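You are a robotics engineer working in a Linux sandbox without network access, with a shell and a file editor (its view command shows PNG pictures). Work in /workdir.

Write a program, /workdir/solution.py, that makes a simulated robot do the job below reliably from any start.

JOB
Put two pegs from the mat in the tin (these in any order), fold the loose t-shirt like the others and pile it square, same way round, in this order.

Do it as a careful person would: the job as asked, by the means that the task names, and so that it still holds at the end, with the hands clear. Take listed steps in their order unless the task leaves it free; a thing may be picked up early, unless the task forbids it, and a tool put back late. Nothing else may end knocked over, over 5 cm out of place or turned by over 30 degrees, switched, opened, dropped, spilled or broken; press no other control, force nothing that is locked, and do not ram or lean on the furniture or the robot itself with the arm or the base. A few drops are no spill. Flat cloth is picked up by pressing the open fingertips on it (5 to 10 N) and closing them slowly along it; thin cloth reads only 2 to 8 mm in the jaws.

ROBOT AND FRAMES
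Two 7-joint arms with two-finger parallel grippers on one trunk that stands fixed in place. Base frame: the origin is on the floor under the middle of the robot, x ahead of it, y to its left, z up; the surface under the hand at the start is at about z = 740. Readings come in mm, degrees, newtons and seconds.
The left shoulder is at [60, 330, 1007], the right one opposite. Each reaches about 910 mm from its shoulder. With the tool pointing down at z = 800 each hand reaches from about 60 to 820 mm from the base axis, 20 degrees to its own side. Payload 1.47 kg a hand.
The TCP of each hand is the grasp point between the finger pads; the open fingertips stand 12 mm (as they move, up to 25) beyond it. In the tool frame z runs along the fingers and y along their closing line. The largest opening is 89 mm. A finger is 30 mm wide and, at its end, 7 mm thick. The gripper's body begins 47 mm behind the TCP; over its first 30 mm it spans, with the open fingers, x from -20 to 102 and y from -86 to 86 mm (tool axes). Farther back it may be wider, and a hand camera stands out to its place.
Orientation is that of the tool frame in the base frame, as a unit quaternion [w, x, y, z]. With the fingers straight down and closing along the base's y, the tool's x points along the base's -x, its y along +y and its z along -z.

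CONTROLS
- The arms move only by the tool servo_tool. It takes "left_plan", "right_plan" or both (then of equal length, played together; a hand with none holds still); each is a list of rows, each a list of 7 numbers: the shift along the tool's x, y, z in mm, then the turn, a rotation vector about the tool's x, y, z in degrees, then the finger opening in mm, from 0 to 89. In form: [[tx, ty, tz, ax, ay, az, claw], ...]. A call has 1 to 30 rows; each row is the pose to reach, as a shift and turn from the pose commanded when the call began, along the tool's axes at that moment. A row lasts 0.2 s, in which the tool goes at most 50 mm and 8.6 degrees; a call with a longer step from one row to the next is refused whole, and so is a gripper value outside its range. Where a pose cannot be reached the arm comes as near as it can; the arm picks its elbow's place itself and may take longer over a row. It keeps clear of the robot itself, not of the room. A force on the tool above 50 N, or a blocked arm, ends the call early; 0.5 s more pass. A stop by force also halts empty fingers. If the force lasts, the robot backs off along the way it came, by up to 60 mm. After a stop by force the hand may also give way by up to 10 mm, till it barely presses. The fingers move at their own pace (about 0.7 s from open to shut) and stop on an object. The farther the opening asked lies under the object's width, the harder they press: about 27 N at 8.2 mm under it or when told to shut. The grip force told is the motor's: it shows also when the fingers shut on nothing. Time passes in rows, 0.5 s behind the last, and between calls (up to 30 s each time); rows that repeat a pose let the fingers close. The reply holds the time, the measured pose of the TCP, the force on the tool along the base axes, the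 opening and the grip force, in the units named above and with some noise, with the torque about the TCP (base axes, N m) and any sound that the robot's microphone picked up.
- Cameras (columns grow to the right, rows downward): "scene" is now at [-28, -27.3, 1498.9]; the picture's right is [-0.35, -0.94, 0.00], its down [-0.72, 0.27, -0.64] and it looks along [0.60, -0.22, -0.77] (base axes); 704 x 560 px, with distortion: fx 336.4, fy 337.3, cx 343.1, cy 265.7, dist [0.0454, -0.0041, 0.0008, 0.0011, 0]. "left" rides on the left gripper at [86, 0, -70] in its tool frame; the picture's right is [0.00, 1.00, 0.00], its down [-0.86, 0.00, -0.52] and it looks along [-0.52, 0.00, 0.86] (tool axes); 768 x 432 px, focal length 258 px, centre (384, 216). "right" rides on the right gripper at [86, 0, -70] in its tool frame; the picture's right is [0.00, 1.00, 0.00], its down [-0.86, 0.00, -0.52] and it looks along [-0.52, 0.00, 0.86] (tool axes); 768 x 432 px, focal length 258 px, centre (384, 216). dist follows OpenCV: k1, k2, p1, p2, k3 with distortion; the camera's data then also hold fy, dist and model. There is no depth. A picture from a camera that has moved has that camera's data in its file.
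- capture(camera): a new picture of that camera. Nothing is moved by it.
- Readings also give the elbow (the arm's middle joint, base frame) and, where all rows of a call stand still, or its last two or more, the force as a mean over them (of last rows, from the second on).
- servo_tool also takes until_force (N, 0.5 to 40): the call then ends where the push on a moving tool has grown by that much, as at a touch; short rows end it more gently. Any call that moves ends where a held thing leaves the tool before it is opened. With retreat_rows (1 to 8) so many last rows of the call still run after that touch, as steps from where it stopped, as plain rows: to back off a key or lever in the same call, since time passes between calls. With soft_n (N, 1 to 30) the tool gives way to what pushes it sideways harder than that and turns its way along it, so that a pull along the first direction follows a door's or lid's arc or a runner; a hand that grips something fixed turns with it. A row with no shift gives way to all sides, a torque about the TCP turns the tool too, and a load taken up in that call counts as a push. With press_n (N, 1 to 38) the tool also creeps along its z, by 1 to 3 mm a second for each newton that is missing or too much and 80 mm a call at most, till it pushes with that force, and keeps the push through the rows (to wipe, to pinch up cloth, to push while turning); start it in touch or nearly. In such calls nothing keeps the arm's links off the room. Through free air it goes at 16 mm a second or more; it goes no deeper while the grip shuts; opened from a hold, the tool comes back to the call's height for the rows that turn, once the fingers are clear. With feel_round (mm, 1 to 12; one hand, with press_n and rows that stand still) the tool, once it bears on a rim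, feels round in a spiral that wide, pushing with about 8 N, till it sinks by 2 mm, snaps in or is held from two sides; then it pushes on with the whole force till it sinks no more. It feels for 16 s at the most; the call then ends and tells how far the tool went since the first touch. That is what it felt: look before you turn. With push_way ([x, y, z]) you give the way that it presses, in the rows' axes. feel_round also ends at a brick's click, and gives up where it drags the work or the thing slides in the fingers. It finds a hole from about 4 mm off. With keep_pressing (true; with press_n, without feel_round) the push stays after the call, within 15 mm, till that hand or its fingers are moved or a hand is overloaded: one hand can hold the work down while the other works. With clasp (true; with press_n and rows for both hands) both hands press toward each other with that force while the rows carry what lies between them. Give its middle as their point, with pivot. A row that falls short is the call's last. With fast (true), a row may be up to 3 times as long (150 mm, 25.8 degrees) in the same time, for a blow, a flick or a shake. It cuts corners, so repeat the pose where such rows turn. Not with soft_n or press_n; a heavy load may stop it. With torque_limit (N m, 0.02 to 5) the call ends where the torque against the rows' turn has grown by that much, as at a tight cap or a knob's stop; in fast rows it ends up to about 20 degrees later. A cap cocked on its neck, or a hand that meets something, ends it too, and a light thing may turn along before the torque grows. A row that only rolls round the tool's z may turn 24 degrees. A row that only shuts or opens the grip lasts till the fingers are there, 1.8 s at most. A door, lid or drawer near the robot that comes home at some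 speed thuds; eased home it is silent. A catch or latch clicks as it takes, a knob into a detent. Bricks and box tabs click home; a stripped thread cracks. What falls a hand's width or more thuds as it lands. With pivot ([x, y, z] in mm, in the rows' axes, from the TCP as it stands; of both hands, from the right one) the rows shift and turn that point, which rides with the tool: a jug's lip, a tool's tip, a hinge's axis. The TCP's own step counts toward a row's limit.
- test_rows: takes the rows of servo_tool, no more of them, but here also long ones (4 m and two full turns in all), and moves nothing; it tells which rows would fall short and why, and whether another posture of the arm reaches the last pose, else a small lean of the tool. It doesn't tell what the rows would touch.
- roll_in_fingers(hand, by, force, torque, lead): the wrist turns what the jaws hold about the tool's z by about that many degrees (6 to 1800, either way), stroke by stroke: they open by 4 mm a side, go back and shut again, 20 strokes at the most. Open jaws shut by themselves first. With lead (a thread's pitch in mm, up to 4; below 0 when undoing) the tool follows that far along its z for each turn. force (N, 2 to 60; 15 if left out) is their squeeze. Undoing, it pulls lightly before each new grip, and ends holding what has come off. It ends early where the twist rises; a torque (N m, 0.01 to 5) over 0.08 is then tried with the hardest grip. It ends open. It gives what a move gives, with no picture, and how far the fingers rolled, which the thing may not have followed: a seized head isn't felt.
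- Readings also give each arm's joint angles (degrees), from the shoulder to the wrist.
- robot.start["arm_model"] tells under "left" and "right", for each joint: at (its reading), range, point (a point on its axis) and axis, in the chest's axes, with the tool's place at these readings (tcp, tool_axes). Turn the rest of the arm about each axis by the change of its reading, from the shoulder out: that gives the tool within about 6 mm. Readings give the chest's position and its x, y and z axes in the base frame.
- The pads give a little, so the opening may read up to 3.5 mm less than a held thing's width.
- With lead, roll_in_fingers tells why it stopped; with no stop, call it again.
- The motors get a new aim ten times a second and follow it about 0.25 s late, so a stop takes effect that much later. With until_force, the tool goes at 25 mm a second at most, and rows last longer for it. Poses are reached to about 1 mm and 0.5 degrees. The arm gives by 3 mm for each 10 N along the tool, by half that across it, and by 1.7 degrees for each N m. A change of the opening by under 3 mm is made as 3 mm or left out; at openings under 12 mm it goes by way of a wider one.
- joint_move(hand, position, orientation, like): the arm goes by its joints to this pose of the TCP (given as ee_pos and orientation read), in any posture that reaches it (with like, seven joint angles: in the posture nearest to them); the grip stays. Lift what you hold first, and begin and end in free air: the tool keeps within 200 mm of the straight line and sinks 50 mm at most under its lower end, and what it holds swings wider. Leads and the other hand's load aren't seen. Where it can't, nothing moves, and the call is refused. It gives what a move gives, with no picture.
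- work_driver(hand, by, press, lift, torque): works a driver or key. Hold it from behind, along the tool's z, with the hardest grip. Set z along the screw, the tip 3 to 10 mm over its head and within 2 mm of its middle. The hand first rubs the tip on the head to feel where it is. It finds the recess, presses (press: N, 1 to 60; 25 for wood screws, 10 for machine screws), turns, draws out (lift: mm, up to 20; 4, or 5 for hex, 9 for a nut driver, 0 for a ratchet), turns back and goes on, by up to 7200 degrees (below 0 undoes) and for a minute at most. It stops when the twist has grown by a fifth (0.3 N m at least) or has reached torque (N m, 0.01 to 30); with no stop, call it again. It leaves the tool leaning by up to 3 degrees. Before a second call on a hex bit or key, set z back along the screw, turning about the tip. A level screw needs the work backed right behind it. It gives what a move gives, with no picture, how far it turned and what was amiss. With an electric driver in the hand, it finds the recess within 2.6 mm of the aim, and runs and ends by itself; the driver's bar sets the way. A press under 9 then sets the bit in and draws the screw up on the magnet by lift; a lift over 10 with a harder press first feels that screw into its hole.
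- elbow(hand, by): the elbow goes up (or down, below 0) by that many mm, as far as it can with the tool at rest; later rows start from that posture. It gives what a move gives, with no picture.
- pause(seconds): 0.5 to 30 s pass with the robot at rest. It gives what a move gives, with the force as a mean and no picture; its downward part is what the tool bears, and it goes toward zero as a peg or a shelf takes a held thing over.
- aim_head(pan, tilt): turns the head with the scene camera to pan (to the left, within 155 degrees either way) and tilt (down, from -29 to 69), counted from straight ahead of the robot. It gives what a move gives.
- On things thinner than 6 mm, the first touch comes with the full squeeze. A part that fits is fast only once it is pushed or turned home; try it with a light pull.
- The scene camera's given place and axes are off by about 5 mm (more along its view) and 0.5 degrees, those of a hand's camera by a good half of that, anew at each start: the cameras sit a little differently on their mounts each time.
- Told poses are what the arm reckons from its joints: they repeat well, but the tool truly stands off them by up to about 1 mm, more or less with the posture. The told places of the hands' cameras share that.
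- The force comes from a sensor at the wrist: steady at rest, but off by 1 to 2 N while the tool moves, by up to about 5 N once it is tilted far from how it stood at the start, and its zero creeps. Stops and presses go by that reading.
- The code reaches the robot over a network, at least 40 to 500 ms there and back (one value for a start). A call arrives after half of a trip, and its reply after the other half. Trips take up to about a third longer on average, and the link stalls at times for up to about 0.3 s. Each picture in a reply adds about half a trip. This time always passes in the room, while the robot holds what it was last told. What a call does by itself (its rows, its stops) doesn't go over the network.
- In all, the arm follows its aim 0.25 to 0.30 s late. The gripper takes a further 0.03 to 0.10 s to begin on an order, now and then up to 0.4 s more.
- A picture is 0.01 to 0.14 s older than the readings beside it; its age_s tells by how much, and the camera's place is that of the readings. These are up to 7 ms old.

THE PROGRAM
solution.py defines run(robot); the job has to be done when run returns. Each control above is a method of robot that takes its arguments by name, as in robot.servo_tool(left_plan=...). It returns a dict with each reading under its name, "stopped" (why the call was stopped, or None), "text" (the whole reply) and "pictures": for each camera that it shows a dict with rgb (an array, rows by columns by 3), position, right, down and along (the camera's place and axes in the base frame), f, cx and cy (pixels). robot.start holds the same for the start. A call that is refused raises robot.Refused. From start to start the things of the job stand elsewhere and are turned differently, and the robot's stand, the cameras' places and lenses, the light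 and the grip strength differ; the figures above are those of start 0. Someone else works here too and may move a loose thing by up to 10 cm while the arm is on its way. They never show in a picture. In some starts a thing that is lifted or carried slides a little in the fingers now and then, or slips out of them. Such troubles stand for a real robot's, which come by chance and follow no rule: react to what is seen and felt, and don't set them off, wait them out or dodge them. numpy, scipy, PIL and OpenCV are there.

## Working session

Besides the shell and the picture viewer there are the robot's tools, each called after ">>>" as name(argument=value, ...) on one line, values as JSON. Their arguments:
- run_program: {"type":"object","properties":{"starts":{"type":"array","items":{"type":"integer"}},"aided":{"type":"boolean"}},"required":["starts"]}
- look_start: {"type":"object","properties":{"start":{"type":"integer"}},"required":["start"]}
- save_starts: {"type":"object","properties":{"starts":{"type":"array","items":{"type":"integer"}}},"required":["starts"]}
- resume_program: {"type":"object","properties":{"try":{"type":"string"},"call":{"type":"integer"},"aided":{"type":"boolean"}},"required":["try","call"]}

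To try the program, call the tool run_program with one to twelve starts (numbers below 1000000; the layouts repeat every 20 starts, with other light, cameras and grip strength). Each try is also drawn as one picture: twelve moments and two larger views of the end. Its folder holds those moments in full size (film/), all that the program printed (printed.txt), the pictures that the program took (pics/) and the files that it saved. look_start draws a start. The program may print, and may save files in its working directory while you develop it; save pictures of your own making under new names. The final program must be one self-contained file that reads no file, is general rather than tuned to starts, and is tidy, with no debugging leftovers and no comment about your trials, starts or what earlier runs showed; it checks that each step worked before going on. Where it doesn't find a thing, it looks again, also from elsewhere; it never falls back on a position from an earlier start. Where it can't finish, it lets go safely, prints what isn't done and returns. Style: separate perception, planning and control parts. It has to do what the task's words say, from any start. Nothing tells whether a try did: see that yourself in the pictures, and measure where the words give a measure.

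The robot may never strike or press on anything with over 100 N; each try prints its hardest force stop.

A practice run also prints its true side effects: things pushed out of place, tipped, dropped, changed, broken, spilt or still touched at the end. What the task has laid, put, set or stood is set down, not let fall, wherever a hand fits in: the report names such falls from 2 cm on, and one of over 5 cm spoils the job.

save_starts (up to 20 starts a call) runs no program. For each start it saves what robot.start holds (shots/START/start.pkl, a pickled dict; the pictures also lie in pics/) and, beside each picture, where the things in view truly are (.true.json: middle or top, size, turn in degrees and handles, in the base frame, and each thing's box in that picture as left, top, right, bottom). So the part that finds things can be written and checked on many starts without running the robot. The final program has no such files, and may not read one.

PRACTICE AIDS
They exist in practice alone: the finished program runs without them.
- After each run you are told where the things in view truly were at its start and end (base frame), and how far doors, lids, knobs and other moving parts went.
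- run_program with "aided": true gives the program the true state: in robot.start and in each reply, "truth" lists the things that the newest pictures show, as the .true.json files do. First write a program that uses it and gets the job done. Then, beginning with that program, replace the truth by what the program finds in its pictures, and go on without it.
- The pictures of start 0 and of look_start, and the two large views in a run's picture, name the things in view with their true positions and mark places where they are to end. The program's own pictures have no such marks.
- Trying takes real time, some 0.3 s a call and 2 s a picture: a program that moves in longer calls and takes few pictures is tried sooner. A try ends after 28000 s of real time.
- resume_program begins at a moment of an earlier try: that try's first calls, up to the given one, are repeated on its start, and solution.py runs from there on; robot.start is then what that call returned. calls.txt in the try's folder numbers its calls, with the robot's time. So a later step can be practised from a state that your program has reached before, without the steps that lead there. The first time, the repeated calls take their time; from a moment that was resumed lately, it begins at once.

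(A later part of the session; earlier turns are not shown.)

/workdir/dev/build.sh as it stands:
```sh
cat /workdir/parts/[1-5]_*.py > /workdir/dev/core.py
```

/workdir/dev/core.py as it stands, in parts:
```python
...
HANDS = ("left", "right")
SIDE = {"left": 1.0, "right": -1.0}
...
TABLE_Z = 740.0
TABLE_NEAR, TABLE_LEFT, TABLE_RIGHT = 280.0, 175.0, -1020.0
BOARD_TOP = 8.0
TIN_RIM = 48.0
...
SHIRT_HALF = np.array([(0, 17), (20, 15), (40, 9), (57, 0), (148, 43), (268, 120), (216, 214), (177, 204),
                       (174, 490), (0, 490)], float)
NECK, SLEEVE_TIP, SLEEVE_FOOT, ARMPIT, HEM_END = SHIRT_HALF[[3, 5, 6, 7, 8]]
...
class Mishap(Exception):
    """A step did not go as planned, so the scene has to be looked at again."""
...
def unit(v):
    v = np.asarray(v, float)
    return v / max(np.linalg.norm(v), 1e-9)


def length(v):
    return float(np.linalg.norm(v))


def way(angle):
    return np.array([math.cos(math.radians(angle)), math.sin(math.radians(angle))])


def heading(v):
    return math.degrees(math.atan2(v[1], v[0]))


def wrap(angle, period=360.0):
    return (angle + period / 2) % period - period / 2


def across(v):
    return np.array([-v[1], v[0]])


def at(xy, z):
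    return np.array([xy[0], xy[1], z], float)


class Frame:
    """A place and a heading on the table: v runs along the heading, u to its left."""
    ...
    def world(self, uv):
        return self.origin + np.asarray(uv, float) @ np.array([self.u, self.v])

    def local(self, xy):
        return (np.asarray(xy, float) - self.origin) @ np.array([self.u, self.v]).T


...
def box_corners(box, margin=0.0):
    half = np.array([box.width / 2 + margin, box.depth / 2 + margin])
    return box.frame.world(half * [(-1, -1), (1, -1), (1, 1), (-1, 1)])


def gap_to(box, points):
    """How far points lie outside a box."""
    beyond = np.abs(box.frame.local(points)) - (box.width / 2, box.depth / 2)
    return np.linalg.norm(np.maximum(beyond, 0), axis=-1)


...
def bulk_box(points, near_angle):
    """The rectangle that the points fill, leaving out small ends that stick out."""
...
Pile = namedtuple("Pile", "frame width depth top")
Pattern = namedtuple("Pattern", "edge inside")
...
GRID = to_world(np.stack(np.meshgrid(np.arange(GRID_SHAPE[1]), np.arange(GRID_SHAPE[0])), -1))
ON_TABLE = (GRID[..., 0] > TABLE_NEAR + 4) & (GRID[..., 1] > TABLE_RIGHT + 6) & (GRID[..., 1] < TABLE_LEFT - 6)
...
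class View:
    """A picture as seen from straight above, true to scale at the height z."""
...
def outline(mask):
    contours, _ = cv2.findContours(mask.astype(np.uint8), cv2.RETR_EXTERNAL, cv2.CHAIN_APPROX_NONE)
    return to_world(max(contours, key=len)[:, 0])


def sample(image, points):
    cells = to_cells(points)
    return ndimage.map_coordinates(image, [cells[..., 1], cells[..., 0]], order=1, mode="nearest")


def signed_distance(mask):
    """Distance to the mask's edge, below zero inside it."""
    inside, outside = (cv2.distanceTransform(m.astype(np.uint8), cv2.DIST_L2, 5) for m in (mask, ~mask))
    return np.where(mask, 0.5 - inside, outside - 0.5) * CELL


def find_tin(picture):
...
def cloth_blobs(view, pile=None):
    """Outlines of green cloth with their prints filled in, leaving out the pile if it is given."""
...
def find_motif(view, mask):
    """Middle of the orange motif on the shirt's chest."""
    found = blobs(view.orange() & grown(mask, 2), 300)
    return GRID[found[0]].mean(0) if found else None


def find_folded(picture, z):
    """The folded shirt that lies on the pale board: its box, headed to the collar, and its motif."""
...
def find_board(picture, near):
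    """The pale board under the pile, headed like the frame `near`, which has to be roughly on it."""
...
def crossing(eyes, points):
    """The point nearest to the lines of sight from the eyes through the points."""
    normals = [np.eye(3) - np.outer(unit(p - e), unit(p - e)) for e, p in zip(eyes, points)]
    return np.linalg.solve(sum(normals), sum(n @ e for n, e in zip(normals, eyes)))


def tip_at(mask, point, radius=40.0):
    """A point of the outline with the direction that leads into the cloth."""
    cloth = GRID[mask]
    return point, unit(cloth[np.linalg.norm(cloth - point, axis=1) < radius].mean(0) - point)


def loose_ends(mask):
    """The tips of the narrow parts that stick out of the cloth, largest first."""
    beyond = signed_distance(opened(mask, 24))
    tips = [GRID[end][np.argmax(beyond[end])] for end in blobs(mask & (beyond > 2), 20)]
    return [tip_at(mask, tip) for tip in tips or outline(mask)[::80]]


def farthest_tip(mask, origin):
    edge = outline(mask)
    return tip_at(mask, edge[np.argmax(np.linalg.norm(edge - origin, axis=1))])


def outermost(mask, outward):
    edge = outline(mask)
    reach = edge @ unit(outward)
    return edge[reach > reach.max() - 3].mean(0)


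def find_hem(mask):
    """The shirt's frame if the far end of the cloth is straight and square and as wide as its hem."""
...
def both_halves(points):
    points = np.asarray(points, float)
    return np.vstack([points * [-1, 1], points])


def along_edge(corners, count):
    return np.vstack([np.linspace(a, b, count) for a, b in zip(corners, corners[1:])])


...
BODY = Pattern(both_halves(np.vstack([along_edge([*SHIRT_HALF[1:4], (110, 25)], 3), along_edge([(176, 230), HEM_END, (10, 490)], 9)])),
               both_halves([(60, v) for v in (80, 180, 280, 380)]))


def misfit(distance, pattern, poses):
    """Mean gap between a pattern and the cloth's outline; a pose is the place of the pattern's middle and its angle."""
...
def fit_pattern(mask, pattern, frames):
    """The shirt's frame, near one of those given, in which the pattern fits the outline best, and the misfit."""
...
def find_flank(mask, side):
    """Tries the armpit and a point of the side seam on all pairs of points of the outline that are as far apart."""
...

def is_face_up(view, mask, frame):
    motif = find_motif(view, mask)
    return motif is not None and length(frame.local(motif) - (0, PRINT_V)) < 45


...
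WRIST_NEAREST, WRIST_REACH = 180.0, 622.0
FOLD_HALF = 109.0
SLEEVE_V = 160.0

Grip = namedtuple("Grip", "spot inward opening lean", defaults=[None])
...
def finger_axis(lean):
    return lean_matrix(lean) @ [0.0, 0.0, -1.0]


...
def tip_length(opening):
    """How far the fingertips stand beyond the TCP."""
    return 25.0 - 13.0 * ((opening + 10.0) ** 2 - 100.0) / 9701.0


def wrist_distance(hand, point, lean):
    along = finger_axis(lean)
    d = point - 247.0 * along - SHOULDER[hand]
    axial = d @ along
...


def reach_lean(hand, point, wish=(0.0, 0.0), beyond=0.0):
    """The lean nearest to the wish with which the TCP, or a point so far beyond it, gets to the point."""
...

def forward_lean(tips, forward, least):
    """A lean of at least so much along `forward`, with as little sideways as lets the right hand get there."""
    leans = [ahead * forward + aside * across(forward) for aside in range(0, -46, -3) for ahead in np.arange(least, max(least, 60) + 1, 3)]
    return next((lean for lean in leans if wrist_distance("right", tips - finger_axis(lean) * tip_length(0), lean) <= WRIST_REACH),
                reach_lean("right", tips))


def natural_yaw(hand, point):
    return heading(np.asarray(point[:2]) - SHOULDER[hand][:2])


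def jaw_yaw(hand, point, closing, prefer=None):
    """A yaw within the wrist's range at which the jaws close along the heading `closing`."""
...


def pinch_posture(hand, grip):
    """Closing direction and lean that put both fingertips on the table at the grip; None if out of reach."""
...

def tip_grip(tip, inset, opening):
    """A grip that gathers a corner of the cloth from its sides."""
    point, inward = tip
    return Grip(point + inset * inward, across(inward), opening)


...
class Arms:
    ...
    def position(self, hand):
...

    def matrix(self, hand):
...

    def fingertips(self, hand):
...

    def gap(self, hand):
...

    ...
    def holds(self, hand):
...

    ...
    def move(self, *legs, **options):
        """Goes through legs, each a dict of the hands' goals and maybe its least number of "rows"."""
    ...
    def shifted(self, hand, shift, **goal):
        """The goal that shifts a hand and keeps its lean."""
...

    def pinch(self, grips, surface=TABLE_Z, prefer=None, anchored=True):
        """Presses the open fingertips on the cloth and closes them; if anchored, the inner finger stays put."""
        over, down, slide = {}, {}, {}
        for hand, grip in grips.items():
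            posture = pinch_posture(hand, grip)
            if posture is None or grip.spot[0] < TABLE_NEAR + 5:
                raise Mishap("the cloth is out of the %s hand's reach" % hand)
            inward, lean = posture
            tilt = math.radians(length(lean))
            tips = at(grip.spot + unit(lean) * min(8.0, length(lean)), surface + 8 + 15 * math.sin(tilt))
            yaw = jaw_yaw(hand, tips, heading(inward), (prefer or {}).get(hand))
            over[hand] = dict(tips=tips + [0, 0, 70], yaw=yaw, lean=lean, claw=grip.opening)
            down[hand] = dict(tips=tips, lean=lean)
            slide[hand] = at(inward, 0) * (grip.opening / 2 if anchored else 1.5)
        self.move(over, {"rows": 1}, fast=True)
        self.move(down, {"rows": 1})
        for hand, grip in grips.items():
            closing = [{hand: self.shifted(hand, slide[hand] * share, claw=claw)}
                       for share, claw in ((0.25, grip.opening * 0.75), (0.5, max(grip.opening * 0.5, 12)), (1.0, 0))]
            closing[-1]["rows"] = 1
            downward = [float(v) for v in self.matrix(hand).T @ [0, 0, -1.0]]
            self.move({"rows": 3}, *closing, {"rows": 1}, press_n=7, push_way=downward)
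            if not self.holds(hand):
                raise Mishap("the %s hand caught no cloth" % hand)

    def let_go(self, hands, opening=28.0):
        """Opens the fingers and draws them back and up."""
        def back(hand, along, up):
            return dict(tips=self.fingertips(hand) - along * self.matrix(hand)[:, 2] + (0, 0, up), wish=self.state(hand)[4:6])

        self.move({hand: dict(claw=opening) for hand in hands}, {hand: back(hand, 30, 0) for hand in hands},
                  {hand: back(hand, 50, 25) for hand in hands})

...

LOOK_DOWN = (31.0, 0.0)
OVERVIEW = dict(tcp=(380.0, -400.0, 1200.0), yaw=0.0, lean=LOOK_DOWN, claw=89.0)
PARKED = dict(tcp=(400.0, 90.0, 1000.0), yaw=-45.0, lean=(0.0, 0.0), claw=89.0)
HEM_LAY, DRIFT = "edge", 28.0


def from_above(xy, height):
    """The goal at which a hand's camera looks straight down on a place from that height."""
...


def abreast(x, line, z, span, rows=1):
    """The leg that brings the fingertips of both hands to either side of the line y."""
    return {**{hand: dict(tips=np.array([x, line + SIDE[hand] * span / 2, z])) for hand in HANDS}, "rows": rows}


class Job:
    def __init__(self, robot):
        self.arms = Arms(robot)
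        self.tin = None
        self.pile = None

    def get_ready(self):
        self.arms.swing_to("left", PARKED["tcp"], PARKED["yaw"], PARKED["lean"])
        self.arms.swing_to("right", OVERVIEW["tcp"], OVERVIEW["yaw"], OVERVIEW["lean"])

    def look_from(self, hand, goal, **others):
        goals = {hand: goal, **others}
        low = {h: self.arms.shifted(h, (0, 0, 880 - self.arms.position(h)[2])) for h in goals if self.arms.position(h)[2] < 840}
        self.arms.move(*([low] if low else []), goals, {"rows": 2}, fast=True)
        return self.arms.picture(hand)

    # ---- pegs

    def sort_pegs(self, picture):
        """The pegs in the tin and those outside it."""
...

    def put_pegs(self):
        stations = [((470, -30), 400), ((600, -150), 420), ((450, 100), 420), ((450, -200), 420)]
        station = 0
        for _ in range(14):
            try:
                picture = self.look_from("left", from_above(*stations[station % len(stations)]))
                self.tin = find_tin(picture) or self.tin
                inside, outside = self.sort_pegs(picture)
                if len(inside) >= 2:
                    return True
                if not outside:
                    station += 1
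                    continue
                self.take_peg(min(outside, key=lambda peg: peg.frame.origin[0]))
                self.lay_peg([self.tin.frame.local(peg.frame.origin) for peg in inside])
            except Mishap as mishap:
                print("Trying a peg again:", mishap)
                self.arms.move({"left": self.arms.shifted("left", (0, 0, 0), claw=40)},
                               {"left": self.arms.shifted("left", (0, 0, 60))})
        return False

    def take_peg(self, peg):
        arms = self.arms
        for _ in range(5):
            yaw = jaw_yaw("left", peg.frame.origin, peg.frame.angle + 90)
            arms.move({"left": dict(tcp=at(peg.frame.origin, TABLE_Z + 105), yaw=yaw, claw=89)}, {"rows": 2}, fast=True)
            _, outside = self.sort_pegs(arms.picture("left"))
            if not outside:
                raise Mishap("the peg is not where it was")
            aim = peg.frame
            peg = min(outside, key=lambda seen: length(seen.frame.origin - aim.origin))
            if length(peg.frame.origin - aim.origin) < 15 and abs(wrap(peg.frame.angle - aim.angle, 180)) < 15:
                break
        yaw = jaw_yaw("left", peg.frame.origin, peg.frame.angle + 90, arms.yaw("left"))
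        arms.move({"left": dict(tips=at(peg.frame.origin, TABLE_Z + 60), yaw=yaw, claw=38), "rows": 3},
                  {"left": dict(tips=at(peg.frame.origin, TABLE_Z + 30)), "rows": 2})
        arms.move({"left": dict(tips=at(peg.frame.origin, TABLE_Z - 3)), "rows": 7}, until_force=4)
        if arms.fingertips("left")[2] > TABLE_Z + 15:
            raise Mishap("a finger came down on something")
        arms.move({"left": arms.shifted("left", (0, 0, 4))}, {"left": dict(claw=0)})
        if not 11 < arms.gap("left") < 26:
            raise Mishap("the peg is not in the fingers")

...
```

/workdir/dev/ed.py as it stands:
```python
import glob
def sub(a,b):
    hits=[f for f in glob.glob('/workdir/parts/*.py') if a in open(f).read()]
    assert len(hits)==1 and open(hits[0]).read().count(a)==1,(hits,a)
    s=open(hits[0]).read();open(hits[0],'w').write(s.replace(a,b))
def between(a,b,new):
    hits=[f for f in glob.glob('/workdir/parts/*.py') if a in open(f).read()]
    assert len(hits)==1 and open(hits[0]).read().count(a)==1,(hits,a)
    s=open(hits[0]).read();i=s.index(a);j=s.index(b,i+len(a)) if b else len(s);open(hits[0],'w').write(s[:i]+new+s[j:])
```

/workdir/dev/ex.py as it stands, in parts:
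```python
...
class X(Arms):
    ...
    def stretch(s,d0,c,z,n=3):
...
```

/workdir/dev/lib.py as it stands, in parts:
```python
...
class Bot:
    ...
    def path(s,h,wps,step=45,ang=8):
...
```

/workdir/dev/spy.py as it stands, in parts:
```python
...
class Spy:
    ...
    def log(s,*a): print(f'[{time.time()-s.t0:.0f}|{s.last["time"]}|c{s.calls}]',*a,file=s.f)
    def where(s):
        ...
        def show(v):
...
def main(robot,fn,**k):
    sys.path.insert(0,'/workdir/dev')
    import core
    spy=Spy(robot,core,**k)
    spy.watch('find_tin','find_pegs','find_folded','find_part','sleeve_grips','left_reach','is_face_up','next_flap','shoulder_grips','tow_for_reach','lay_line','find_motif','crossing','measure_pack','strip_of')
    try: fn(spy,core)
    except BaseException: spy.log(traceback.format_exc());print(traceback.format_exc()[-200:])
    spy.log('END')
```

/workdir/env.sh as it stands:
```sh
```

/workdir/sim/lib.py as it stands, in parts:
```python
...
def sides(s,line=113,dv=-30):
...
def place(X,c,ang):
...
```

```bash
cd /workdir && . ./env.sh && python3 - <<'E'
from ed import sub, between
sub('''FOLD_HALF = 109.0
SLEEVE_V = 160.0
''','''FOLD_HALF, HEM_FOLD_HALF = 107.0, 101.0
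PACK_STATION = np.array([650.0, -345.0])
BOARD_STATION = Frame((475.0, -420.0), 0.0)
''')
between('def forward_lean(','def natural_yaw','')
between('def tip_grip(',None,'''def can_pinch(hand, grip, obstacles):
    """Whether the grip is on the table, in reach, and leaves the fingers clear of the boxes given."""
    posture = pinch_posture(hand, grip)
    if posture is None or grip.spot[0] < TABLE_NEAR + 5:
        return False
    closing, lean = posture
    tips = grip.spot + np.outer([-1, 1], closing) * (grip.opening / 2 + 4)
    knuckles = tips - unit(lean) * 50 * math.tan(math.radians(length(lean)))
    return all(gap_to(box, np.vstack([tips, knuckles])).min() > 18 for box in obstacles)


def peg_grip(peg, obstacles):
    """The place on a peg, in its own frame, at which the fingers stand freest, and how free that is."""
    finger = np.array([(side * u, v) for side in (1, -1) for u in (18, 26) for v in (-15, 0, 15)])

    def freedom(shift):
        return min([8.0] + [gap_to(box, peg.frame.world(finger + shift)).min() for box in obstacles]) - 0.1 * length(shift)

    shift = max((np.array([u, v]) for u in (0, -4, 4) for v in (0, -10, 10, -18, 18)), key=freedom)
    return shift, freedom(shift)


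def tip_grip(tip, inset, opening):
    """A grip that gathers a corner of the cloth from its sides."""
    point, inward = tip
    return Grip(point + inset * inward, across(inward), opening)


def corner_grip(mask, outward, inset, opening):
    """A grip that closes along the diagonal of the cloth's outermost corner in that direction."""
    return Grip(outermost(mask, outward) - inset * unit(outward), -unit(outward), opening)


def cuff_grip(frame, side, share):
    """A grip on a flat sleeve's cuff, that share of the way from its tip to its foot."""
    point = frame.world((SLEEVE_TIP + share * (SLEEVE_FOOT - SLEEVE_TIP)) * (side, 1))
    return tip_grip((point, unit(frame.world((200 * side, 145)) - point)), 23, 34)


def rumpled_sleeve_grip(mask, frame, side):
    edge = outline(mask & (GRID[..., 0] > TABLE_NEAR + 15))
    u, v = frame.local(edge).T
    return tip_grip(tip_at(mask, edge[np.argmax(side * u - 2 * np.maximum(np.abs(v - 145) - 75, 0))]), 17, 34)


def sleeve_grips(view, mask, obstacles):
    """Grips with which the shirt, laid toward the robot, comes to lie face down, and how far its hem then swings left.

    Where only the right hand can take hold, the other sleeve has to be found by letting the shirt hang.
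    """
    fits = {side: find_flank(mask, side) for side in (1, -1)}
    seen = min(fits, key=lambda side: fits[side].error)
    frame, error = fits[seen]
    if error > 7.5:
        return {}, 0.0
    if error > 4.0:
        return {"right": rumpled_sleeve_grip(mask, frame, seen)}, 0.0
    if sample(signed_distance(mask), frame.world([(-125 * seen, 80)]))[0] > 0:
        return {"right": cuff_grip(frame, seen, 1.0)}, 0.0
    wearers_left = 1 if is_face_up(view, mask, frame) else -1
    if wearers_left == seen:
        return {"right": cuff_grip(frame, seen, 1.0)}, 0.0
    right = rumpled_sleeve_grip(mask, frame, wearers_left)
    for share in (0.0, 0.35, 0.7, 1.0):
        left = cuff_grip(frame, seen, share)
        if left.spot[1] > right.spot[1] + 150 and can_pinch("left", left, obstacles):
            return {"right": right, "left": left}, 60.0 * share
    return {"right": right}, 0.0


def hem_grips(mask, frame, obstacles):
    """A grip on each end of the hem, or None if one of them is hemmed in."""
    grips = {hand: corner_grip(mask, SIDE[hand] * frame.u + frame.v, 20, 28.0) for hand in HANDS}
    for hand in HANDS:
        options = [grips[hand]._replace(spot=grips[hand].spot - SIDE[hand] * shift * frame.u) for shift in (0, 12, 24)]
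        grips[hand] = next((grip for grip in options if can_pinch(hand, grip, obstacles)), None)
    return grips if all(grips.values()) else None


def lay_line(tin, pile, room):
    """The y along which the shirt is laid: between tin and pile, near the left hand, but with that much room to the tin."""
    left = box_corners(tin)[:, 1].min() if tin is not None else -150.0
    return float(min(left - room, max((left + box_corners(pile)[:, 1].max()) / 2, -340.0)))


def left_reach(y, z, lean):
    """The largest x at which the left hand's fingertips get to this y and z with that much lean."""
    for x in range(750, 500, -5):
        tips = np.array([x, y, z])
        outward = lean * way(natural_yaw("left", tips))
        if wrist_distance("left", tips - finger_axis(outward) * tip_length(0), outward) <= WRIST_REACH:
            break
    return float(x)


def side_crease(frame, side):
    return Frame(frame.world((side * FOLD_HALF, 0)), frame.angle)


def hem_fold(mask, frame, side):
    """Grip and crease that turn in an end of the hem, from the armpit down."""
    start, end = frame.world(np.array([ARMPIT, (HEM_FOLD_HALF, HEM_END[1])]) * (side, 1))
    crease, outward = Frame(start, heading(end - start)), side * frame.u + frame.v
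    return Grip(outermost(mask, outward) - 14 * outward, -side * crease.u, 26.0), crease


def side_fold(mask, frame, side, stretch, obstacles):
    """How far that stretch of a side reaches out, and a grip where it reaches farthest."""
    u, v = frame.local(outline(mask)).T
    reach = np.where((v > stretch[0]) & (v < stretch[1]), side * u, 0)
    along = np.clip(np.median(v[reach > reach.max() - 3]), 40, v.max() - 16)
    grips = [Grip(frame.world((side * (reach.max() - inset), along)), -side * frame.u, 26.0) for inset in (16, 28, 40, 52)]
    return reach.max(), next((grip for grip in grips if can_pinch("right", grip, obstacles)), grips[0])


def board_route(start, end):
    """Frames through which the board goes from one place to another without sweeping the far side of the table."""
    outer = min(start.origin[1], end.origin[1])
    if abs(start.origin[1] - end.origin[1]) < 150:
        return [end]
    return [Frame((BOARD_STATION.origin[0], outer + 70), BOARD_STATION.angle), end]


''')
sub('''def is_face_up(''','''def is_face_up(''')
sub('''               both_halves([(60, v) for v in (80, 180, 280, 380)]))
''','''               both_halves([(60, v) for v in (80, 180, 280, 380)]))
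STRIP = Pattern(both_halves(np.vstack([along_edge(SHIRT_HALF[1:4], 3), along_edge([(108, 60), (108, 470)], 14), [(20, 490), (60, 490)]])),
                BODY.inside)
''')
# control
between('''    def pinch(self, grips''','''    def let_go''','''    def press(self, hand, force, *legs):
        """Goes through the legs while the hand pushes straight down."""
        self.move(*legs, press_n=force, push_way=[float(v) for v in self.matrix(hand).T @ [0, 0, -1.0]])

    def pinch(self, grips, surface=TABLE_Z, prefer=None, anchored=True):
        """Presses the open fingertips on the cloth and closes them; if anchored, the inner finger stays put."""
        over, down, slide = {}, {}, {}
        for hand, grip in grips.items():
            inward, lean = pinch_posture(hand, grip)
            tilt = math.radians(length(lean))
            tips = at(grip.spot + unit(lean) * min(8.0, length(lean)), surface + 8 + 15 * math.sin(tilt))
            yaw = jaw_yaw(hand, tips, heading(inward), (prefer or {}).get(hand))
            over[hand] = dict(tips=tips + [0, 0, 70], yaw=yaw, lean=lean, claw=grip.opening)
            down[hand] = dict(tips=tips, lean=lean)
            slide[hand] = at(inward, 0) * (grip.opening / 2 if anchored else 1.5)
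        self.move(over, {"rows": 1}, fast=True)
        self.move(down, {"rows": 1})
        for hand, grip in grips.items():
            closing = [{hand: self.shifted(hand, slide[hand] * share, claw=claw)}
                       for share, claw in ((0.25, grip.opening * 0.75), (0.5, max(grip.opening * 0.5, 12)), (1.0, 0))]
            self.press(hand, 7, {"rows": 3}, *closing, {"rows": 1})
            if not self.holds(hand):
                raise Mishap("the %s hand caught no cloth" % hand)

''')
sub('''HEM_LAY, DRIFT = "edge", 28.0
''','')
sub('''        self.pile = None

''','''        self.pile = None
        self.board = None
        self.home = None

    def obstacles(self):
        return [box for box in (self.tin, self.pile) if box is not None]

    def pinch(self, grips, **options):
        for hand, grip in grips.items():
            if not can_pinch(hand, grip, self.obstacles()):
                raise Mishap("the %s hand cannot get at the cloth" % hand)
        self.arms.pinch(grips, **options)

''')
between('''                self.take_peg(min(outside''','''            except Mishap''','''                self.lay_peg(self.take_peg(outside), [self.tin.frame.local(peg.frame.origin) for peg in inside])
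''')
between('''    def take_peg(self, peg):''',None,'''    def take_peg(self, pegs):
        """Takes the freest of the pegs, after a close look; returns the way from the fingers to its middle."""
        arms = self.arms

        def grip_on(peg):
            return peg_grip(peg, [self.tin] + [other for other in pegs if other is not peg])

        peg = max(pegs, key=lambda peg: grip_on(peg)[1] - peg.frame.origin[0] / 1000)
        for _ in range(5):
            yaw = jaw_yaw("left", peg.frame.origin, peg.frame.angle + 90)
            arms.move({"left": dict(tcp=at(peg.frame.origin, TABLE_Z + 105), yaw=yaw, claw=89)}, {"rows": 2}, fast=True)
            _, pegs = self.sort_pegs(arms.picture("left"))
            if not pegs:
                raise Mishap("the peg is not where it was")
            aim = peg.frame
            peg = min(pegs, key=lambda seen: length(seen.frame.origin - aim.origin))
            if length(peg.frame.origin - aim.origin) < 15 and abs(wrap(peg.frame.angle - aim.angle, 180)) < 15:
                break
        spot = peg.frame.world(grip_on(peg)[0])
        yaw = jaw_yaw("left", spot, peg.frame.angle + 90, arms.yaw("left"))
        arms.move({"left": dict(tips=at(spot, TABLE_Z + 60), yaw=yaw, claw=36), "rows": 3},
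                  {"left": dict(tips=at(spot, TABLE_Z + 30)), "rows": 2})
        arms.move({"left": dict(tips=at(spot, TABLE_Z - 3)), "rows": 7}, until_force=4)
        if arms.fingertips("left")[2] > TABLE_Z + 15:
            raise Mishap("a finger came down on something")
        arms.move({"left": arms.shifted("left", (0, 0, 4))}, {"left": dict(claw=0)})
        if not 9 < arms.gap("left") < 26:
            raise Mishap("the peg is not in the fingers")
        return (peg.frame.origin - spot) @ way(yaw)

    def lay_peg(self, ahead, taken):
        """Carries the peg low over the rim and sets it down beside those at the places `taken`."""
        arms = self.arms
        height = TABLE_Z + TIN_RIM + 12
        arms.move({"left": dict(tips=at(arms.position("left"), height)), "rows": 2})
        for _ in range(4):
            tin = self.tin.frame
            yaw = jaw_yaw("left", tin.origin, tin.angle, arms.yaw("left"))
            spots = [(0.0, 19.0), (0.0, -19.0)]
            spot = tin.world(max(spots, key=lambda s: min((length(np.subtract(s, t)) for t in taken), default=0))) - ahead * way(yaw)
            arms.move({"left": dict(tips=at(spot, height), yaw=yaw), "rows": 4}, {"rows": 1})
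            self.tin = find_tin(arms.picture("left")) or self.tin
            if length(self.tin.frame.origin - tin.origin) < 12:
                break
        arms.move({"left": dict(tips=at(spot, TABLE_Z + 4)), "rows": 11}, until_force=3)
        arms.move({"left": arms.shifted("left", (0, 0, 1), claw=32), "rows": 2}, {"rows": 1},
                  {"left": arms.shifted("left", (0, 0, 75))})

    # ---- pile and board

    def find_pile(self):
        """Measures the pile from two sides, which also gives its height, and the board under it."""
        guess = TABLE_Z + 45
        for goal in (OVERVIEW, from_above((500, -650), 520), from_above((500, -150), 520)):
            first = self.look_from("right", goal, left=PARKED)
            self.tin = self.tin or find_tin(first)
            seen = find_folded(first, guess)
            if seen is None:
                continue
            second = self.look_from("right", from_above(seen[0].frame.origin - (40, 0), 460))
            close = find_folded(second, guess)
            self.board = close and find_board(second, close[0].frame)
            if self.board:
                top = crossing([np.asarray(p["position"]) for p in (first, second)], [seen[1], close[1]])[2]
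                self.pile = Pile(*close[0], float(np.clip(top + 4, TABLE_Z + 45, TABLE_Z + 120)))
                self.home = self.board.frame
                return True
        return False

    def look_at_board(self, near):
        """Finds the board anew; the pile is taken to have gone with it."""
        for offset, height in (((-30, 0), 480), ((20, 60), 560), ((20, -60), 560)):
            picture = self.look_from("right", from_above(near.origin + offset, height), left=PARKED)
            board = find_board(picture, near)
            if board is not None:
                old, new, pile = self.board.frame, board.frame, self.pile.frame
                self.pile = self.pile._replace(frame=Frame(new.world(old.local(pile.origin)), pile.angle + wrap(new.angle - old.angle)))
                self.board = board
                return picture
        raise Mishap("the board is not in sight")

    def slide_board(self, goal, within):
        """Presses the open fingertips on the board's near margin and draws it to the goal."""
        arms = self.arms
        for _ in range(5):
            start = self.board.frame
            if length(start.origin - goal.origin) < within and abs(wrap(start.angle - goal.angle)) < within / 4:
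                return

            def on_margin(frame, z):
                return dict(tips=at(frame.world((-30, 2 - self.board.depth / 2)), z), yaw=frame.angle, lean=10 * frame.v, claw=89)

            low, route = TABLE_Z + BOARD_TOP + 6, board_route(start, goal)
            arms.move({"right": on_margin(start, low + 100)}, {"rows": 1}, fast=True)
            arms.move({"right": on_margin(start, low)}, {"rows": 1})
            legs = [{"right": on_margin(b, low), "rows": int(np.clip(length(b.origin - a.origin) / 28 + abs(b.angle - a.angle) / 6, 3, 13))}
                    for a, b in zip([start] + route, route)]
            arms.press("right", BOARD_PRESS, {"rows": 3}, *legs, {"rows": 1})
            arms.move({"right": arms.shifted("right", at(-8 * goal.v, 90))})
            self.look_at_board(goal)
        raise Mishap("the board does not follow the hand")

    # ---- spreading

    def look_at_shirt(self, z=TABLE_Z + 4):
        for goal in (OVERVIEW, from_above((550, -650), 560), from_above((550, -150), 560)):
            view = View(self.look_from("right", goal, left=PARKED), z)
            found = cloth_blobs(view, self.pile)
            if found:
                return view, found[0]
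        raise Mishap("the shirt is not in sight")

    def spread(self):
        """Gets the shirt to lie flat and face down with its collar toward the robot; returns its frame and outline."""
        by_hem, corner = False, None
        for attempt in range(14):
            try:
                view, mask = self.look_at_shirt()
                hem = find_hem(mask)
                if hem is not None and find_motif(view, mask) is None:
                    frame, error = fit_pattern(mask, BODY, [hem])
                    if error < 6.0 and frame.local(GRID[mask])[:, 1].min() < 35:
                        return frame, mask
                grips = hem_grips(mask, hem, self.obstacles()) if hem is not None and not by_hem else None
                by_hem = grips is not None
                if by_hem:
                    self.lay_by_hem(grips)
                    continue
                grips, swing = sleeve_grips(view, mask, self.obstacles())
                if not grips or not can_pinch("right", grips["right"], self.obstacles()):
                    grips, swing = {"right": self.any_end(mask, corner, attempt)}, 0.0
                self.pinch(grips, anchored=False)
                if "left" not in grips:
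                    self.take_lowest_corner()
                corner = self.lay_stretched(swing)
            except Mishap as mishap:
                print("Spreading the shirt again:", mishap)
                by_hem, corner = False, None
                self.put_cloth_down()
        raise Mishap("the shirt would not lie flat")

    def any_end(self, mask, corner, attempt):
        """A grip on the end that hung lowest last time, else on another loose end at each attempt."""
        grips = [tip_grip(tip, 14, 30) for tip in loose_ends(mask)] + [Grip(GRID[mask].mean(0), way(90), 40)]
        grips = [grip for grip in grips if can_pinch("right", grip, self.obstacles())]
        if not grips:
            raise Mishap("no end of the shirt can be reached")
        if corner is not None:
            return min(grips, key=lambda grip: length(grip.spot - corner))
        return grips[attempt % min(len(grips), 3)]

    def take_lowest_corner(self):
        """Lets the shirt hang from the right hand, lays its lowest corner on the table and takes that with the left."""
        arms = self.arms
        arms.move({"right": dict(tips=arms.fingertips("right") + (0, 0, 140))},
                  {"right": dict(tcp=(420, -270, 1312), yaw=jaw_yaw("right", (420, -270), 0, arms.yaw("right")))})
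        arms.move({"right": dict(tcp=(440, -270, 1280)), "rows": 2},
                  {"right": dict(tcp=(470, -550, 1005)), "left": dict(tcp=(430, -160, 960), yaw=-60, lean=25 * way(-60), claw=89)})
        found = [blob & (GRID[..., 1] > -480) for blob in cloth_blobs(View(arms.picture("left"), TABLE_Z + 4), self.pile)]
        if not found or not found[0].any():
            raise Mishap("the hanging end did not come to lie on the table")
        self.pinch({"left": tip_grip(farthest_tip(found[0], arms.position("right")[:2]), 17, 34)}, anchored=False)

    def abreast(self, x, line, z, span, rows=1):
        """The leg that brings the fingertips of both hands to either side of the line y, but never into the pile."""
        places = {hand: np.array([x, line + SIDE[hand] * span / 2]) for hand in HANDS}
        return {**{hand: dict(tips=at(xy, z if gap_to(self.pile, xy) > 45 else max(z, self.pile.top + 20)))
                   for hand, xy in places.items()}, "rows": rows}

    def lay_stretched(self, swing):
        """Draws the shirt taut between the hands and lays it toward the robot; returns where the left hand let go."""
        arms, to = self.arms, self.abreast
        span = min(arms.span(), 420.0)
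        line = lay_line(self.tin, self.pile, 225) - swing
        arms.move({hand: dict(tips=at(arms.fingertips(hand), max(arms.fingertips(hand)[2], 920))) for hand in HANDS},
                  to(480, line, 1130, span))
        arms.move(to(480, line, 1130, 580, 16), until_force=2)
        span = arms.span() - 15
        arms.move(to(480, line, 1130, span), to(660, line, 1110, span, 6), to(630, line, 1000, span, 3),
                  to(385, line, 790, span), to(320, line, 758, span, 2))
        corner = arms.fingertips("left")[:2]
        arms.let_go(HANDS)
        return corner

    def lay_by_hem(self, grips):
        """Lifts the shirt by both ends of its hem, lowers it past the table's edge and draws it onto the table."""
        arms = self.arms
        self.pinch(grips)
        span = arms.span() + 4
        line = lay_line(self.tin, self.pile, 195)
        far = left_reach(line + span / 2, TABLE_Z + 28, 50)

        def to(x, z, rows=1):
            return self.abreast(x, line, z, span, rows)

        arms.move({hand: dict(tips=arms.fingertips(hand) + (-50, 0, 110)) for hand in HANDS},
                  to(400, 1150), to(300, 1235), to(235, 1235), {"rows": 2})
        arms.move(to(235, 1090), to(300, 1030, 2), to(far - 150, 850, 9), to(far, TABLE_Z + 28, 7))
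        arms.let_go(HANDS)

    def put_cloth_down(self):
        """Lowers whatever cloth is still held onto the free middle of the table and opens the hands."""
        arms = self.arms
        keeper = next((hand for hand in reversed(HANDS) if arms.holds(hand)), None)
        for hand in HANDS:
            if hand != keeper:
                arms.move({hand: dict(claw=40)}, {hand: dict(tcp=at(arms.position(hand), max(arms.position(hand)[2], 860)))})
                arms.move({hand: PARKED if hand == "left" else from_above((500, -620), 460)}, fast=True)
        if keeper:
            arms.move({keeper: dict(tips=at(arms.fingertips(keeper), 1000))}, {keeper: dict(tips=np.array([450, -340, 1260]))},
                      {keeper: dict(tips=np.array([490, -330, TABLE_Z + 80]))})
            arms.let_go([keeper])

    # ---- folding

    def fold_over(self, grip, crease):
        """Pinches an edge and lays it over on the other side of the crease."""
        arms = self.arms
        self.pinch({"right": grip})
        start = arms.fingertips("right")[:2]
        outward = -crease.u * np.sign(crease.u @ grip.inward)
        reach = max((start - crease.origin) @ outward, 8.0)

        def over(share, z, lean):
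            return {"right": dict(tips=at(start - 2 * reach * share * outward, TABLE_Z + z), wish=lean * outward), "rows": 2}

        arms.move(over(0.17, 10 + 0.35 * reach, 0), over(0.5, 12 + 0.55 * reach, 10),
                  over(0.85, 18 + 0.3 * reach, 25), over(1.0, 20, 35))
        arms.let_go(["right"], 22)

    def fold_hem_ends(self, frame, mask):
        for side in (1, -1):
            self.fold_over(*hem_fold(mask, frame, side))
            self.arms.move({"right": self.arms.shifted("right", (0, 0, 20))})

    def fold_sides(self, frame, mask):
        """Turns in the ends of the hem, then the sleeves, then whatever still stands out; returns frame and outline."""
        self.fold_hem_ends(frame, mask)
        for side in (1, -1):
            _, mask = self.look_at_shirt(TABLE_Z + 6)
            self.fold_over(side_fold(mask, frame, side, (30, 170), self.obstacles())[1], side_crease(frame, side))
        for _ in range(5):
            _, mask = self.look_at_shirt(TABLE_Z + 8)
            frame = fit_pattern(mask, STRIP, [frame]).frame
            folds = {side: side_fold(mask, frame, side, (0, 600), self.obstacles()) for side in (1, -1)}
            side = max(folds, key=lambda side: folds[side][0])
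            if folds[side][0] < FOLD_HALF + 14:
                return frame, mask
            self.fold_over(folds[side][1], side_crease(frame, side))
        raise Mishap("the sides do not stay folded")

    def slide_cloth(self, spot, shift):
        """Presses the open fingertips on the folded cloth and slides it over the table."""
        arms = self.arms
        low = TABLE_Z + 22
        lean = reach_lean("right", at(spot + shift, TABLE_Z + 20))
        yaw = heading(lean) if length(lean) else 0.0
        arms.move({"right": dict(tips=at(spot, low + 70), yaw=yaw, lean=lean, claw=89)}, {"rows": 1}, fast=True)
        arms.move({"right": dict(tips=at(spot, low), lean=lean)})
        arms.press("right", 5, {"rows": 5}, {"right": dict(tips=at(spot + shift, low), lean=lean), "rows": 11}, {"rows": 1})
        arms.move({"right": dict(tips=at(spot + shift, low + 70))})

    def fold_in_half(self, frame, mask):
        """Takes both shoulders, tows the hem into the left hand's reach and lays the collar over onto it."""
        arms = self.arms
        short = TABLE_NEAR + 8 - frame.world([(FOLD_HALF, 27), (-FOLD_HALF, 27)])[:, 0].min()
        if short > 0:
            self.slide_cloth(frame.world((0, HEM_END[1] - 35)), (short + 10) * frame.v)
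            _, mask = self.look_at_shirt(TABLE_Z + 8)
            frame = fit_pattern(mask, STRIP, [Frame(frame.world((0, short + 10)), frame.angle)]).frame
        u, v = frame.local(GRID[mask]).T
        hem = np.percentile(v[np.abs(u) < 80], 99.7)
        grips = {hand: corner_grip(mask & ON_TABLE, SIDE[hand] * frame.u - frame.v, 15, 26.0) for hand in HANDS}
        grips = {hand: grip._replace(lean=-20 * SIDE[hand] * across(grip.inward)) for hand, grip in grips.items()}
        self.pinch(grips, prefer={hand: SIDE[hand] * 45 for hand in HANDS})
        held = {hand: frame.local(arms.fingertips(hand)[:2]) for hand in HANDS}
        travel = hem + 6 - 2 * np.mean([place[1] for place in held.values()])
        end = frame.world(held["left"] + (0, travel))
        tow = max(end[0] - left_reach(end[1], TABLE_Z + 30, 45), 0.0)

        def to(shift, z, rows=1):
            return {**{hand: dict(tips=at(frame.world(held[hand] + (SIDE[hand] * 4, shift - tow)), TABLE_Z + z), wish=(0, -20 * SIDE[hand]))
                       for hand in HANDS}, "rows": rows}

        arms.move(to(tow * 0.8, 20), to(0, 22, 3))
        arms.move(*(to(travel * (1 - math.cos(turn)) / 2, 27 + 90 * math.sin(turn)) for turn in np.linspace(0, math.pi, 16)[1:]))
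        arms.let_go(HANDS, 22)

    # ---- piling

    def look_at_pack(self):
        """The folded shirt's box and outline."""
        view, mask = self.look_at_shirt(TABLE_Z + 12)
        return bulk_box(GRID[mask], 0.0), mask

    def pile_up(self):
        """Brings the pile within reach of both hands, lays the folded shirt on it and puts it back."""
        pack, _ = self.look_at_pack()
        fold = pack.frame.world((0, -pack.depth / 2))
        self.slide_cloth(pack.frame.world((0, pack.depth / 2 - 60)), PACK_STATION - fold)
        self.slide_board(BOARD_STATION, 24)
        self.lay_on_pile(*self.look_at_pack())
        self.look_at_board(self.board.frame)
        self.slide_board(self.home, 8)

    def lay_on_pile(self, pack, mask):
        """Takes the folded shirt by both ends of its fold and draws it toward the robot onto the pile."""
        arms, frame = self.arms, pack.frame
        inward = {hand: unit(frame.v - SIDE[hand] * frame.u) for hand in HANDS}
        self.pinch({hand: tip_grip((outermost(mask, -inward[hand]), inward[hand]), 18, 44.0) for hand in HANDS},
                   surface=TABLE_Z + 8, anchored=False)
        held = {hand: frame.local(arms.fingertips(hand)[:2]) for hand in HANDS}
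        turn = wrap(self.board.frame.angle - frame.angle)
        yaws = {hand: arms.yaw(hand) + turn for hand in HANDS}
        pile, top = Frame(self.pile.frame.origin, self.board.frame.angle), self.pile.top

        def to(place, ahead, z, rows, lean):
            return {**{hand: dict(tips=at(place.world(held[hand] + (2 * SIDE[hand], ahead)), z), wish=lean * inward[hand], yaw=yaws[hand])
                       for hand in HANDS}, "rows": rows}

        arms.move(to(frame, 0, TABLE_Z + 50, 2, 10), to(frame, -20, top + LIFT, 4, 20))
        arms.move(to(pile, 130, top + LIFT, 7, 25), to(pile, 30, top + 35, 5, 40), to(pile, 0, top + 16, 3, 45), {"rows": 1})
        arms.let_go(HANDS, 40)

    def run(self):
        self.get_ready()
        if not self.put_pegs():
            print("Not done: the pegs are not both in the tin.")
        self.find_pile()
        self.fold_in_half(*self.fold_sides(*self.spread()))
        self.pile_up()


def run(robot):
    Job(robot).run()
''')
between('def abreast(x, line, z, span, rows=1):','class Job','')
sub('''LOOK_DOWN = (31.0, 0.0)
''','''LOOK_DOWN = (31.0, 0.0)
BOARD_PRESS, LIFT = 30.0, 60.0
''')
E
sh dev/build.sh; python3 -m pyflakes dev/core.py 2>&1 | head; sed -i "s/spy.watch(.*/spy.watch('find_tin','find_pegs','find_folded','find_flank','find_hem','find_board','sleeve_grips','hem_grips','left_reach','is_face_up','lay_line','crossing','side_fold')/" dev/spy.py
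cat > solution.py <<'E'
import sys
def exp(spy,core):
    from core import Frame
    core.BOARD_PRESS={12:30,7:30,6:30,0:20,13:20,14:37}[spy.id]
    job=core.Job(spy);job.get_ready();job.find_pile()
    def rep(): spy.log('TRUE',spy.show(job.pile),[(t['name'][:5],t['centre'],t['yaw']) for t in spy.all if 'fold' in t['name'] or 'board' in t['name']])
    rep()
    core.board_route=lambda a,b:[Frame((475,min(a.origin[1],b.origin[1])+70),0),b] if abs(a.origin[1]-b.origin[1])>90 else [b]
    job.slide_board(Frame((475,-625),0),24);rep()
    job.slide_board(job.home,8);rep()
def run(robot):
    sys.path.insert(0,'/workdir/dev')
    import spy
    spy.main(robot,exp,limit=900)
E
```

```text
python3.13: No module named pyflakes
```

>>> run_program(starts=[12,7,6,0,13,14], aided=true)

```text
start 12: the program ran to its end; ended at 68 s after 42 calls; force stops 0; side effects: none; picture: runs/012_start12/film.png
truly, at the start (base frame, mm): peg middle [382.0, -42.0, 756.0], turned -91.0 degrees; tin top [549.0, -13.0, 752.0], turned -80.0 degrees; peg middle [441.0, -32.0, 756.0], turned -66.0 degrees; green t-shirt middle [524.0, -365.0, 775.0], its own corners (two of the hem, then the upper outer ends) [[444.0, -360.0, 742.0], [519.0, -342.0, 741.0], [541.0, -463.0, 741.0], [463.0, -292.0, 743.0]], the middle of its top edge [615.0, -418.0, 741.0], 17% lying open; tin middle [549.0, -13.0, 768.0], turned -80.0 degrees; mat middle [480.0, -25.0, 744.0], turned -80.0 degrees
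truly, at the end (base frame, mm): peg middle [382.0, -42.0, 756.0], turned -91.0 degrees; tin top [549.0, -13.0, 752.0], turned -80.0 degrees; peg middle [441.0, -32.0, 756.0], turned -66.0 degrees; green t-shirt middle [524.0, -365.0, 775.0], its own corners (two of the hem, then the upper outer ends) [[444.0, -360.0, 742.0], [519.0, -342.0, 741.0], [541.0, -463.0, 741.0], [463.0, -292.0, 743.0]], the middle of its top edge [615.0, -418.0, 741.0], 17% lying open; mat middle [480.0, -25.0, 744.0], turned -80.0 degrees; tin middle [549.0, -13.0, 768.0], turned -80.0 degrees; folded green t-shirt middle [519.0, -816.0, 779.0], turned -71.0 degrees; folded green t-shirt middle [528.0, -803.0, 758.0], turned -74.0 degrees; cream linen board middle [524.0, -811.0, 744.0], turned -72.0 degrees
8);rep()
    ~~~~~~~~~~~~~~~^^^^^^^^^^^^
  File "/workdir/dev/core.py", line 915, in slide_board
    raise Mishap("the board does not follow the hand")
core.Mishap: the board does not follow the hand

start 7: the program ran to its end; ended at 60 s after 36 calls; force stops 0; side effects: te board was pushed out of place; picture: runs/012_start7/film.png
truly, at the start (base frame, mm): peg middle [492.0, 16.0, 756.0], turned -68.0 degrees; tin top [601.0, 32.0, 752.0], turned -82.0 degrees; peg middle [432.0, 8.0, 756.0], turned -93.0 degrees; green t-shirt middle [506.0, -385.0, 775.0], its own corners (two of the hem, then the upper outer ends) [[587.0, -390.0, 742.0], [511.0, -408.0, 741.0], [489.0, -287.0, 741.0], [567.0, -458.0, 743.0]], the middle of its top edge [415.0, -332.0, 741.0], 17% lying open; mat middle [531.0, 22.0, 744.0], turned -82.0 degrees; tin middle [601.0, 32.0, 768.0], turned -82.0 degrees
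truly, at the end (base frame, mm): peg middle [492.0, 16.0, 756.0], turned -68.0 degrees; tin top [601.0, 32.0, 752.0], turned -82.0 degrees; peg middle [432.0, 8.0, 756.0], turned -93.0 degrees; green t-shirt middle [506.0, -385.0, 775.0], its own corners (two of the hem, then the upper outer ends) [[587.0, -390.0, 742.0], [511.0, -408.0, 741.0], [489.0, -287.0, 741.0], [567.0, -458.0, 743.0]], the middle of its top edge [415.0, -332.0, 741.0], 17% lying open; mat middle [531.0, 22.0, 744.0], turned -82.0 degrees; tin middle [601.0, 32.0, 768.0], turned -82.0 degrees; folded green t-shirt middle [490.0, -707.0, 779.0], turned -124.0 degrees; folded green t-shirt middle [500.0, -705.0, 758.0], turned -126.0 degrees; cream linen board middle [496.0, -708.0, 744.0], turned -125.0 degrees
 ~~~~~~~~~~~~~~~^^^^^^^^^^^^^^^^^^^^^^^^
  File "/workdir/dev/core.py", line 915, in slide_board
    raise Mishap("the board does not follow the hand")
core.Mishap: the board does not follow the hand

start 6: the program ran to its end; ended at 28 s after 16 calls; force stops 0; side effects: te board was pushed out of place; picture: runs/012_start6/film.png
truly, at the start (base frame, mm): peg middle [497.0, -64.0, 756.0], turned -69.0 degrees; tin top [606.0, -51.0, 752.0], turned -83.0 degrees; peg middle [437.0, -71.0, 756.0], turned -94.0 degrees; green t-shirt middle [506.0, -385.0, 775.0], its own corners (two of the hem, then the upper outer ends) [[587.0, -389.0, 742.0], [511.0, -408.0, 741.0], [490.0, -287.0, 741.0], [567.0, -458.0, 743.0]], the middle of its top edge [415.0, -332.0, 741.0], 17% lying open; mat middle [537.0, -59.0, 744.0], turned -83.0 degrees; tin middle [606.0, -51.0, 768.0], turned -83.0 degrees
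truly, at the end (base frame, mm): peg middle [497.0, -64.0, 756.0], turned -69.0 degrees; tin top [606.0, -51.0, 752.0], turned -83.0 degrees; peg middle [437.0, -71.0, 756.0], turned -94.0 degrees; green t-shirt middle [506.0, -385.0, 775.0], its own corners (two of the hem, then the upper outer ends) [[587.0, -389.0, 742.0], [511.0, -408.0, 741.0], [490.0, -287.0, 741.0], [567.0, -458.0, 743.0]], the middle of its top edge [415.0, -332.0, 741.0], 17% lying open; folded green t-shirt middle [481.0, -653.0, 779.0], turned -92.0 degrees; folded green t-shirt middle [490.0, -652.0, 758.0], turned -95.0 degrees; cream linen board middle [486.0, -651.0, 744.0], turned -93.0 degrees; mat middle [537.0, -59.0, 744.0], turned -83.0 degrees; tin middle [606.0, -51.0, 768.0], turned -83.0 degrees
core.py", line 675, in move
    raise Mishap(stopped or "a pose was out of reach")
core.Mishap: stopped in row 2 (right hand): the held thing left the tool; the commanded pose is now the measured one

start 0: the program ran to its end; ended at 28 s after 16 calls; force stops 0; side effects: none; picture: runs/012_start0/film.png
truly, at the start (base frame, mm): peg middle [510.0, -32.0, 756.0], turned -74.0 degrees; tin top [620.0, -28.0, 752.0], turned -88.0 degrees; peg middle [450.0, -35.0, 756.0], turned -99.0 degrees; green t-shirt middle [524.0, -365.0, 775.0], its own corners (two of the hem, then the upper outer ends) [[443.0, -360.0, 742.0], [519.0, -342.0, 741.0], [541.0, -463.0, 741.0], [463.0, -292.0, 743.0]], the middle of its top edge [615.0, -418.0, 741.0], 17% lying open; mat middle [550.0, -31.0, 744.0], turned -88.0 degrees; tin middle [620.0, -28.0, 768.0], turned -88.0 degrees
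truly, at the end (base frame, mm): peg middle [510.0, -32.0, 756.0], turned -74.0 degrees; tin top [620.0, -28.0, 752.0], turned -88.0 degrees; peg middle [450.0, -35.0, 756.0], turned -99.0 degrees; green t-shirt middle [524.0, -365.0, 775.0], its own corners (two of the hem, then the upper outer ends) [[443.0, -360.0, 742.0], [519.0, -342.0, 741.0], [541.0, -463.0, 741.0], [463.0, -292.0, 743.0]], the middle of its top edge [615.0, -418.0, 741.0], 17% lying open; folded green t-shirt middle [545.0, -730.0, 779.0], turned -76.0 degrees; folded green t-shirt middle [556.0, -717.0, 758.0], turned -79.0 degrees; cream linen board middle [550.0, -726.0, 744.0], turned -77.0 degrees; mat middle [550.0, -31.0, 744.0], turned -88.0 degrees; tin middle [620.0, -28.0, 768.0], turned -88.0 degrees; napkin middle [823.0, -815.0, 759.0], its own corners [[815.0, -798.0, 741.0], [761.0, -888.0, 747.0], [861.0, -955.0, 743.0], [902.0, -737.0, 741.0]], 35% lying open
core.py", line 675, in move
    raise Mishap(stopped or "a pose was out of reach")
core.Mishap: stopped in row 2 (right hand): the held thing left the tool; the commanded pose is now the measured one

start 13: the program ran to its end; ended at 63 s after 36 calls; force stops 0; side effects: none; picture: runs/012_start13/film.png
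truly, at the start (base frame, mm): peg middle [421.0, -114.0, 756.0], turned -100.0 degrees; tin top [591.0, -110.0, 752.0], turned -89.0 degrees; peg middle [481.0, -112.0, 756.0], turned -75.0 degrees; green t-shirt middle [506.0, -385.0, 775.0], its own corners (two of the hem, then the upper outer ends) [[587.0, -389.0, 742.0], [511.0, -408.0, 741.0], [490.0, -287.0, 741.0], [567.0, -458.0, 743.0]], the middle of its top edge [415.0, -332.0, 741.0], 17% lying open; mat middle [521.0, -111.0, 744.0], turned -89.0 degrees; folded green t-shirt middle [565.0, -767.0, 779.0], turned -90.0 degrees; tin middle [591.0, -110.0, 768.0], turned -89.0 degrees; folded green t-shirt middle [574.0, -764.0, 758.0], turned -92.0 degrees; cream linen board middle [571.0, -765.0, 744.0], turned -91.0 degrees
truly, at the end (base frame, mm): peg middle [421.0, -114.0, 756.0], turned -100.0 degrees; tin top [591.0, -110.0, 752.0], turned -89.0 degrees; peg middle [481.0, -112.0, 756.0], turned -75.0 degrees; green t-shirt middle [506.0, -385.0, 775.0], its own corners (two of the hem, then the upper outer ends) [[587.0, -389.0, 742.0], [511.0, -408.0, 741.0], [490.0, -287.0, 741.0], [567.0, -458.0, 743.0]], the middle of its top edge [415.0, -332.0, 741.0], 17% lying open; mat middle [521.0, -111.0, 744.0], turned -89.0 degrees; tin middle [591.0, -110.0, 768.0], turned -89.0 degrees; folded green t-shirt middle [567.0, -769.0, 779.0], turned -90.0 degrees; folded green t-shirt middle [575.0, -765.0, 758.0], turned -92.0 degrees; cream linen board middle [572.0, -766.0, 744.0], turned -91.0 degrees
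 ~~~~~~~~~~~~~~~^^^^^^^^^^^^^^^^^^^^^^^^
  File "/workdir/dev/core.py", line 915, in slide_board
    raise Mishap("the board does not follow the hand")
core.Mishap: the board does not follow the hand

start 14: the program ran to its end; ended at 62 s after 36 calls; force stops 0; side effects: te board was pushed out of place; picture: runs/012_start14/film.png
truly, at the start (base frame, mm): peg middle [460.0, -24.0, 756.0], turned -88.0 degrees; tin top [626.0, 14.0, 752.0], turned -77.0 degrees; peg middle [518.0, -11.0, 756.0], turned -63.0 degrees; green t-shirt middle [506.0, -385.0, 775.0], its own corners (two of the hem, then the upper outer ends) [[587.0, -389.0, 742.0], [511.0, -408.0, 741.0], [490.0, -287.0, 741.0], [567.0, -458.0, 743.0]], the middle of its top edge [415.0, -332.0, 741.0], 17% lying open; mat middle [557.0, -2.0, 744.0], turned -77.0 degrees; tin middle [626.0, 14.0, 768.0], turned -77.0 degrees
truly, at the end (base frame, mm): peg middle [460.0, -24.0, 756.0], turned -88.0 degrees; tin top [626.0, 14.0, 752.0], turned -77.0 degrees; peg middle [518.0, -11.0, 756.0], turned -63.0 degrees; green t-shirt middle [506.0, -385.0, 775.0], its own corners (two of the hem, then the upper outer ends) [[587.0, -389.0, 742.0], [511.0, -408.0, 741.0], [490.0, -287.0, 741.0], [567.0, -458.0, 743.0]], the middle of its top edge [415.0, -332.0, 741.0], 17% lying open; mat middle [557.0, -2.0, 744.0], turned -77.0 degrees; tin middle [626.0, 14.0, 768.0], turned -77.0 degrees; folded green t-shirt middle [494.0, -690.0, 779.0], turned -115.0 degrees; folded green t-shirt middle [504.0, -685.0, 758.0], turned -118.0 degrees; cream linen board middle [500.0, -689.0, 744.0], turned -117.0 degrees
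 ~~~~~~~~~~~~~~~^^^^^^^^^^^^^^^^^^^^^^^^
  File "/workdir/dev/core.py", line 915, in slide_board
    raise Mishap("the board does not follow the hand")
core.Mishap: the board does not follow the hand
```

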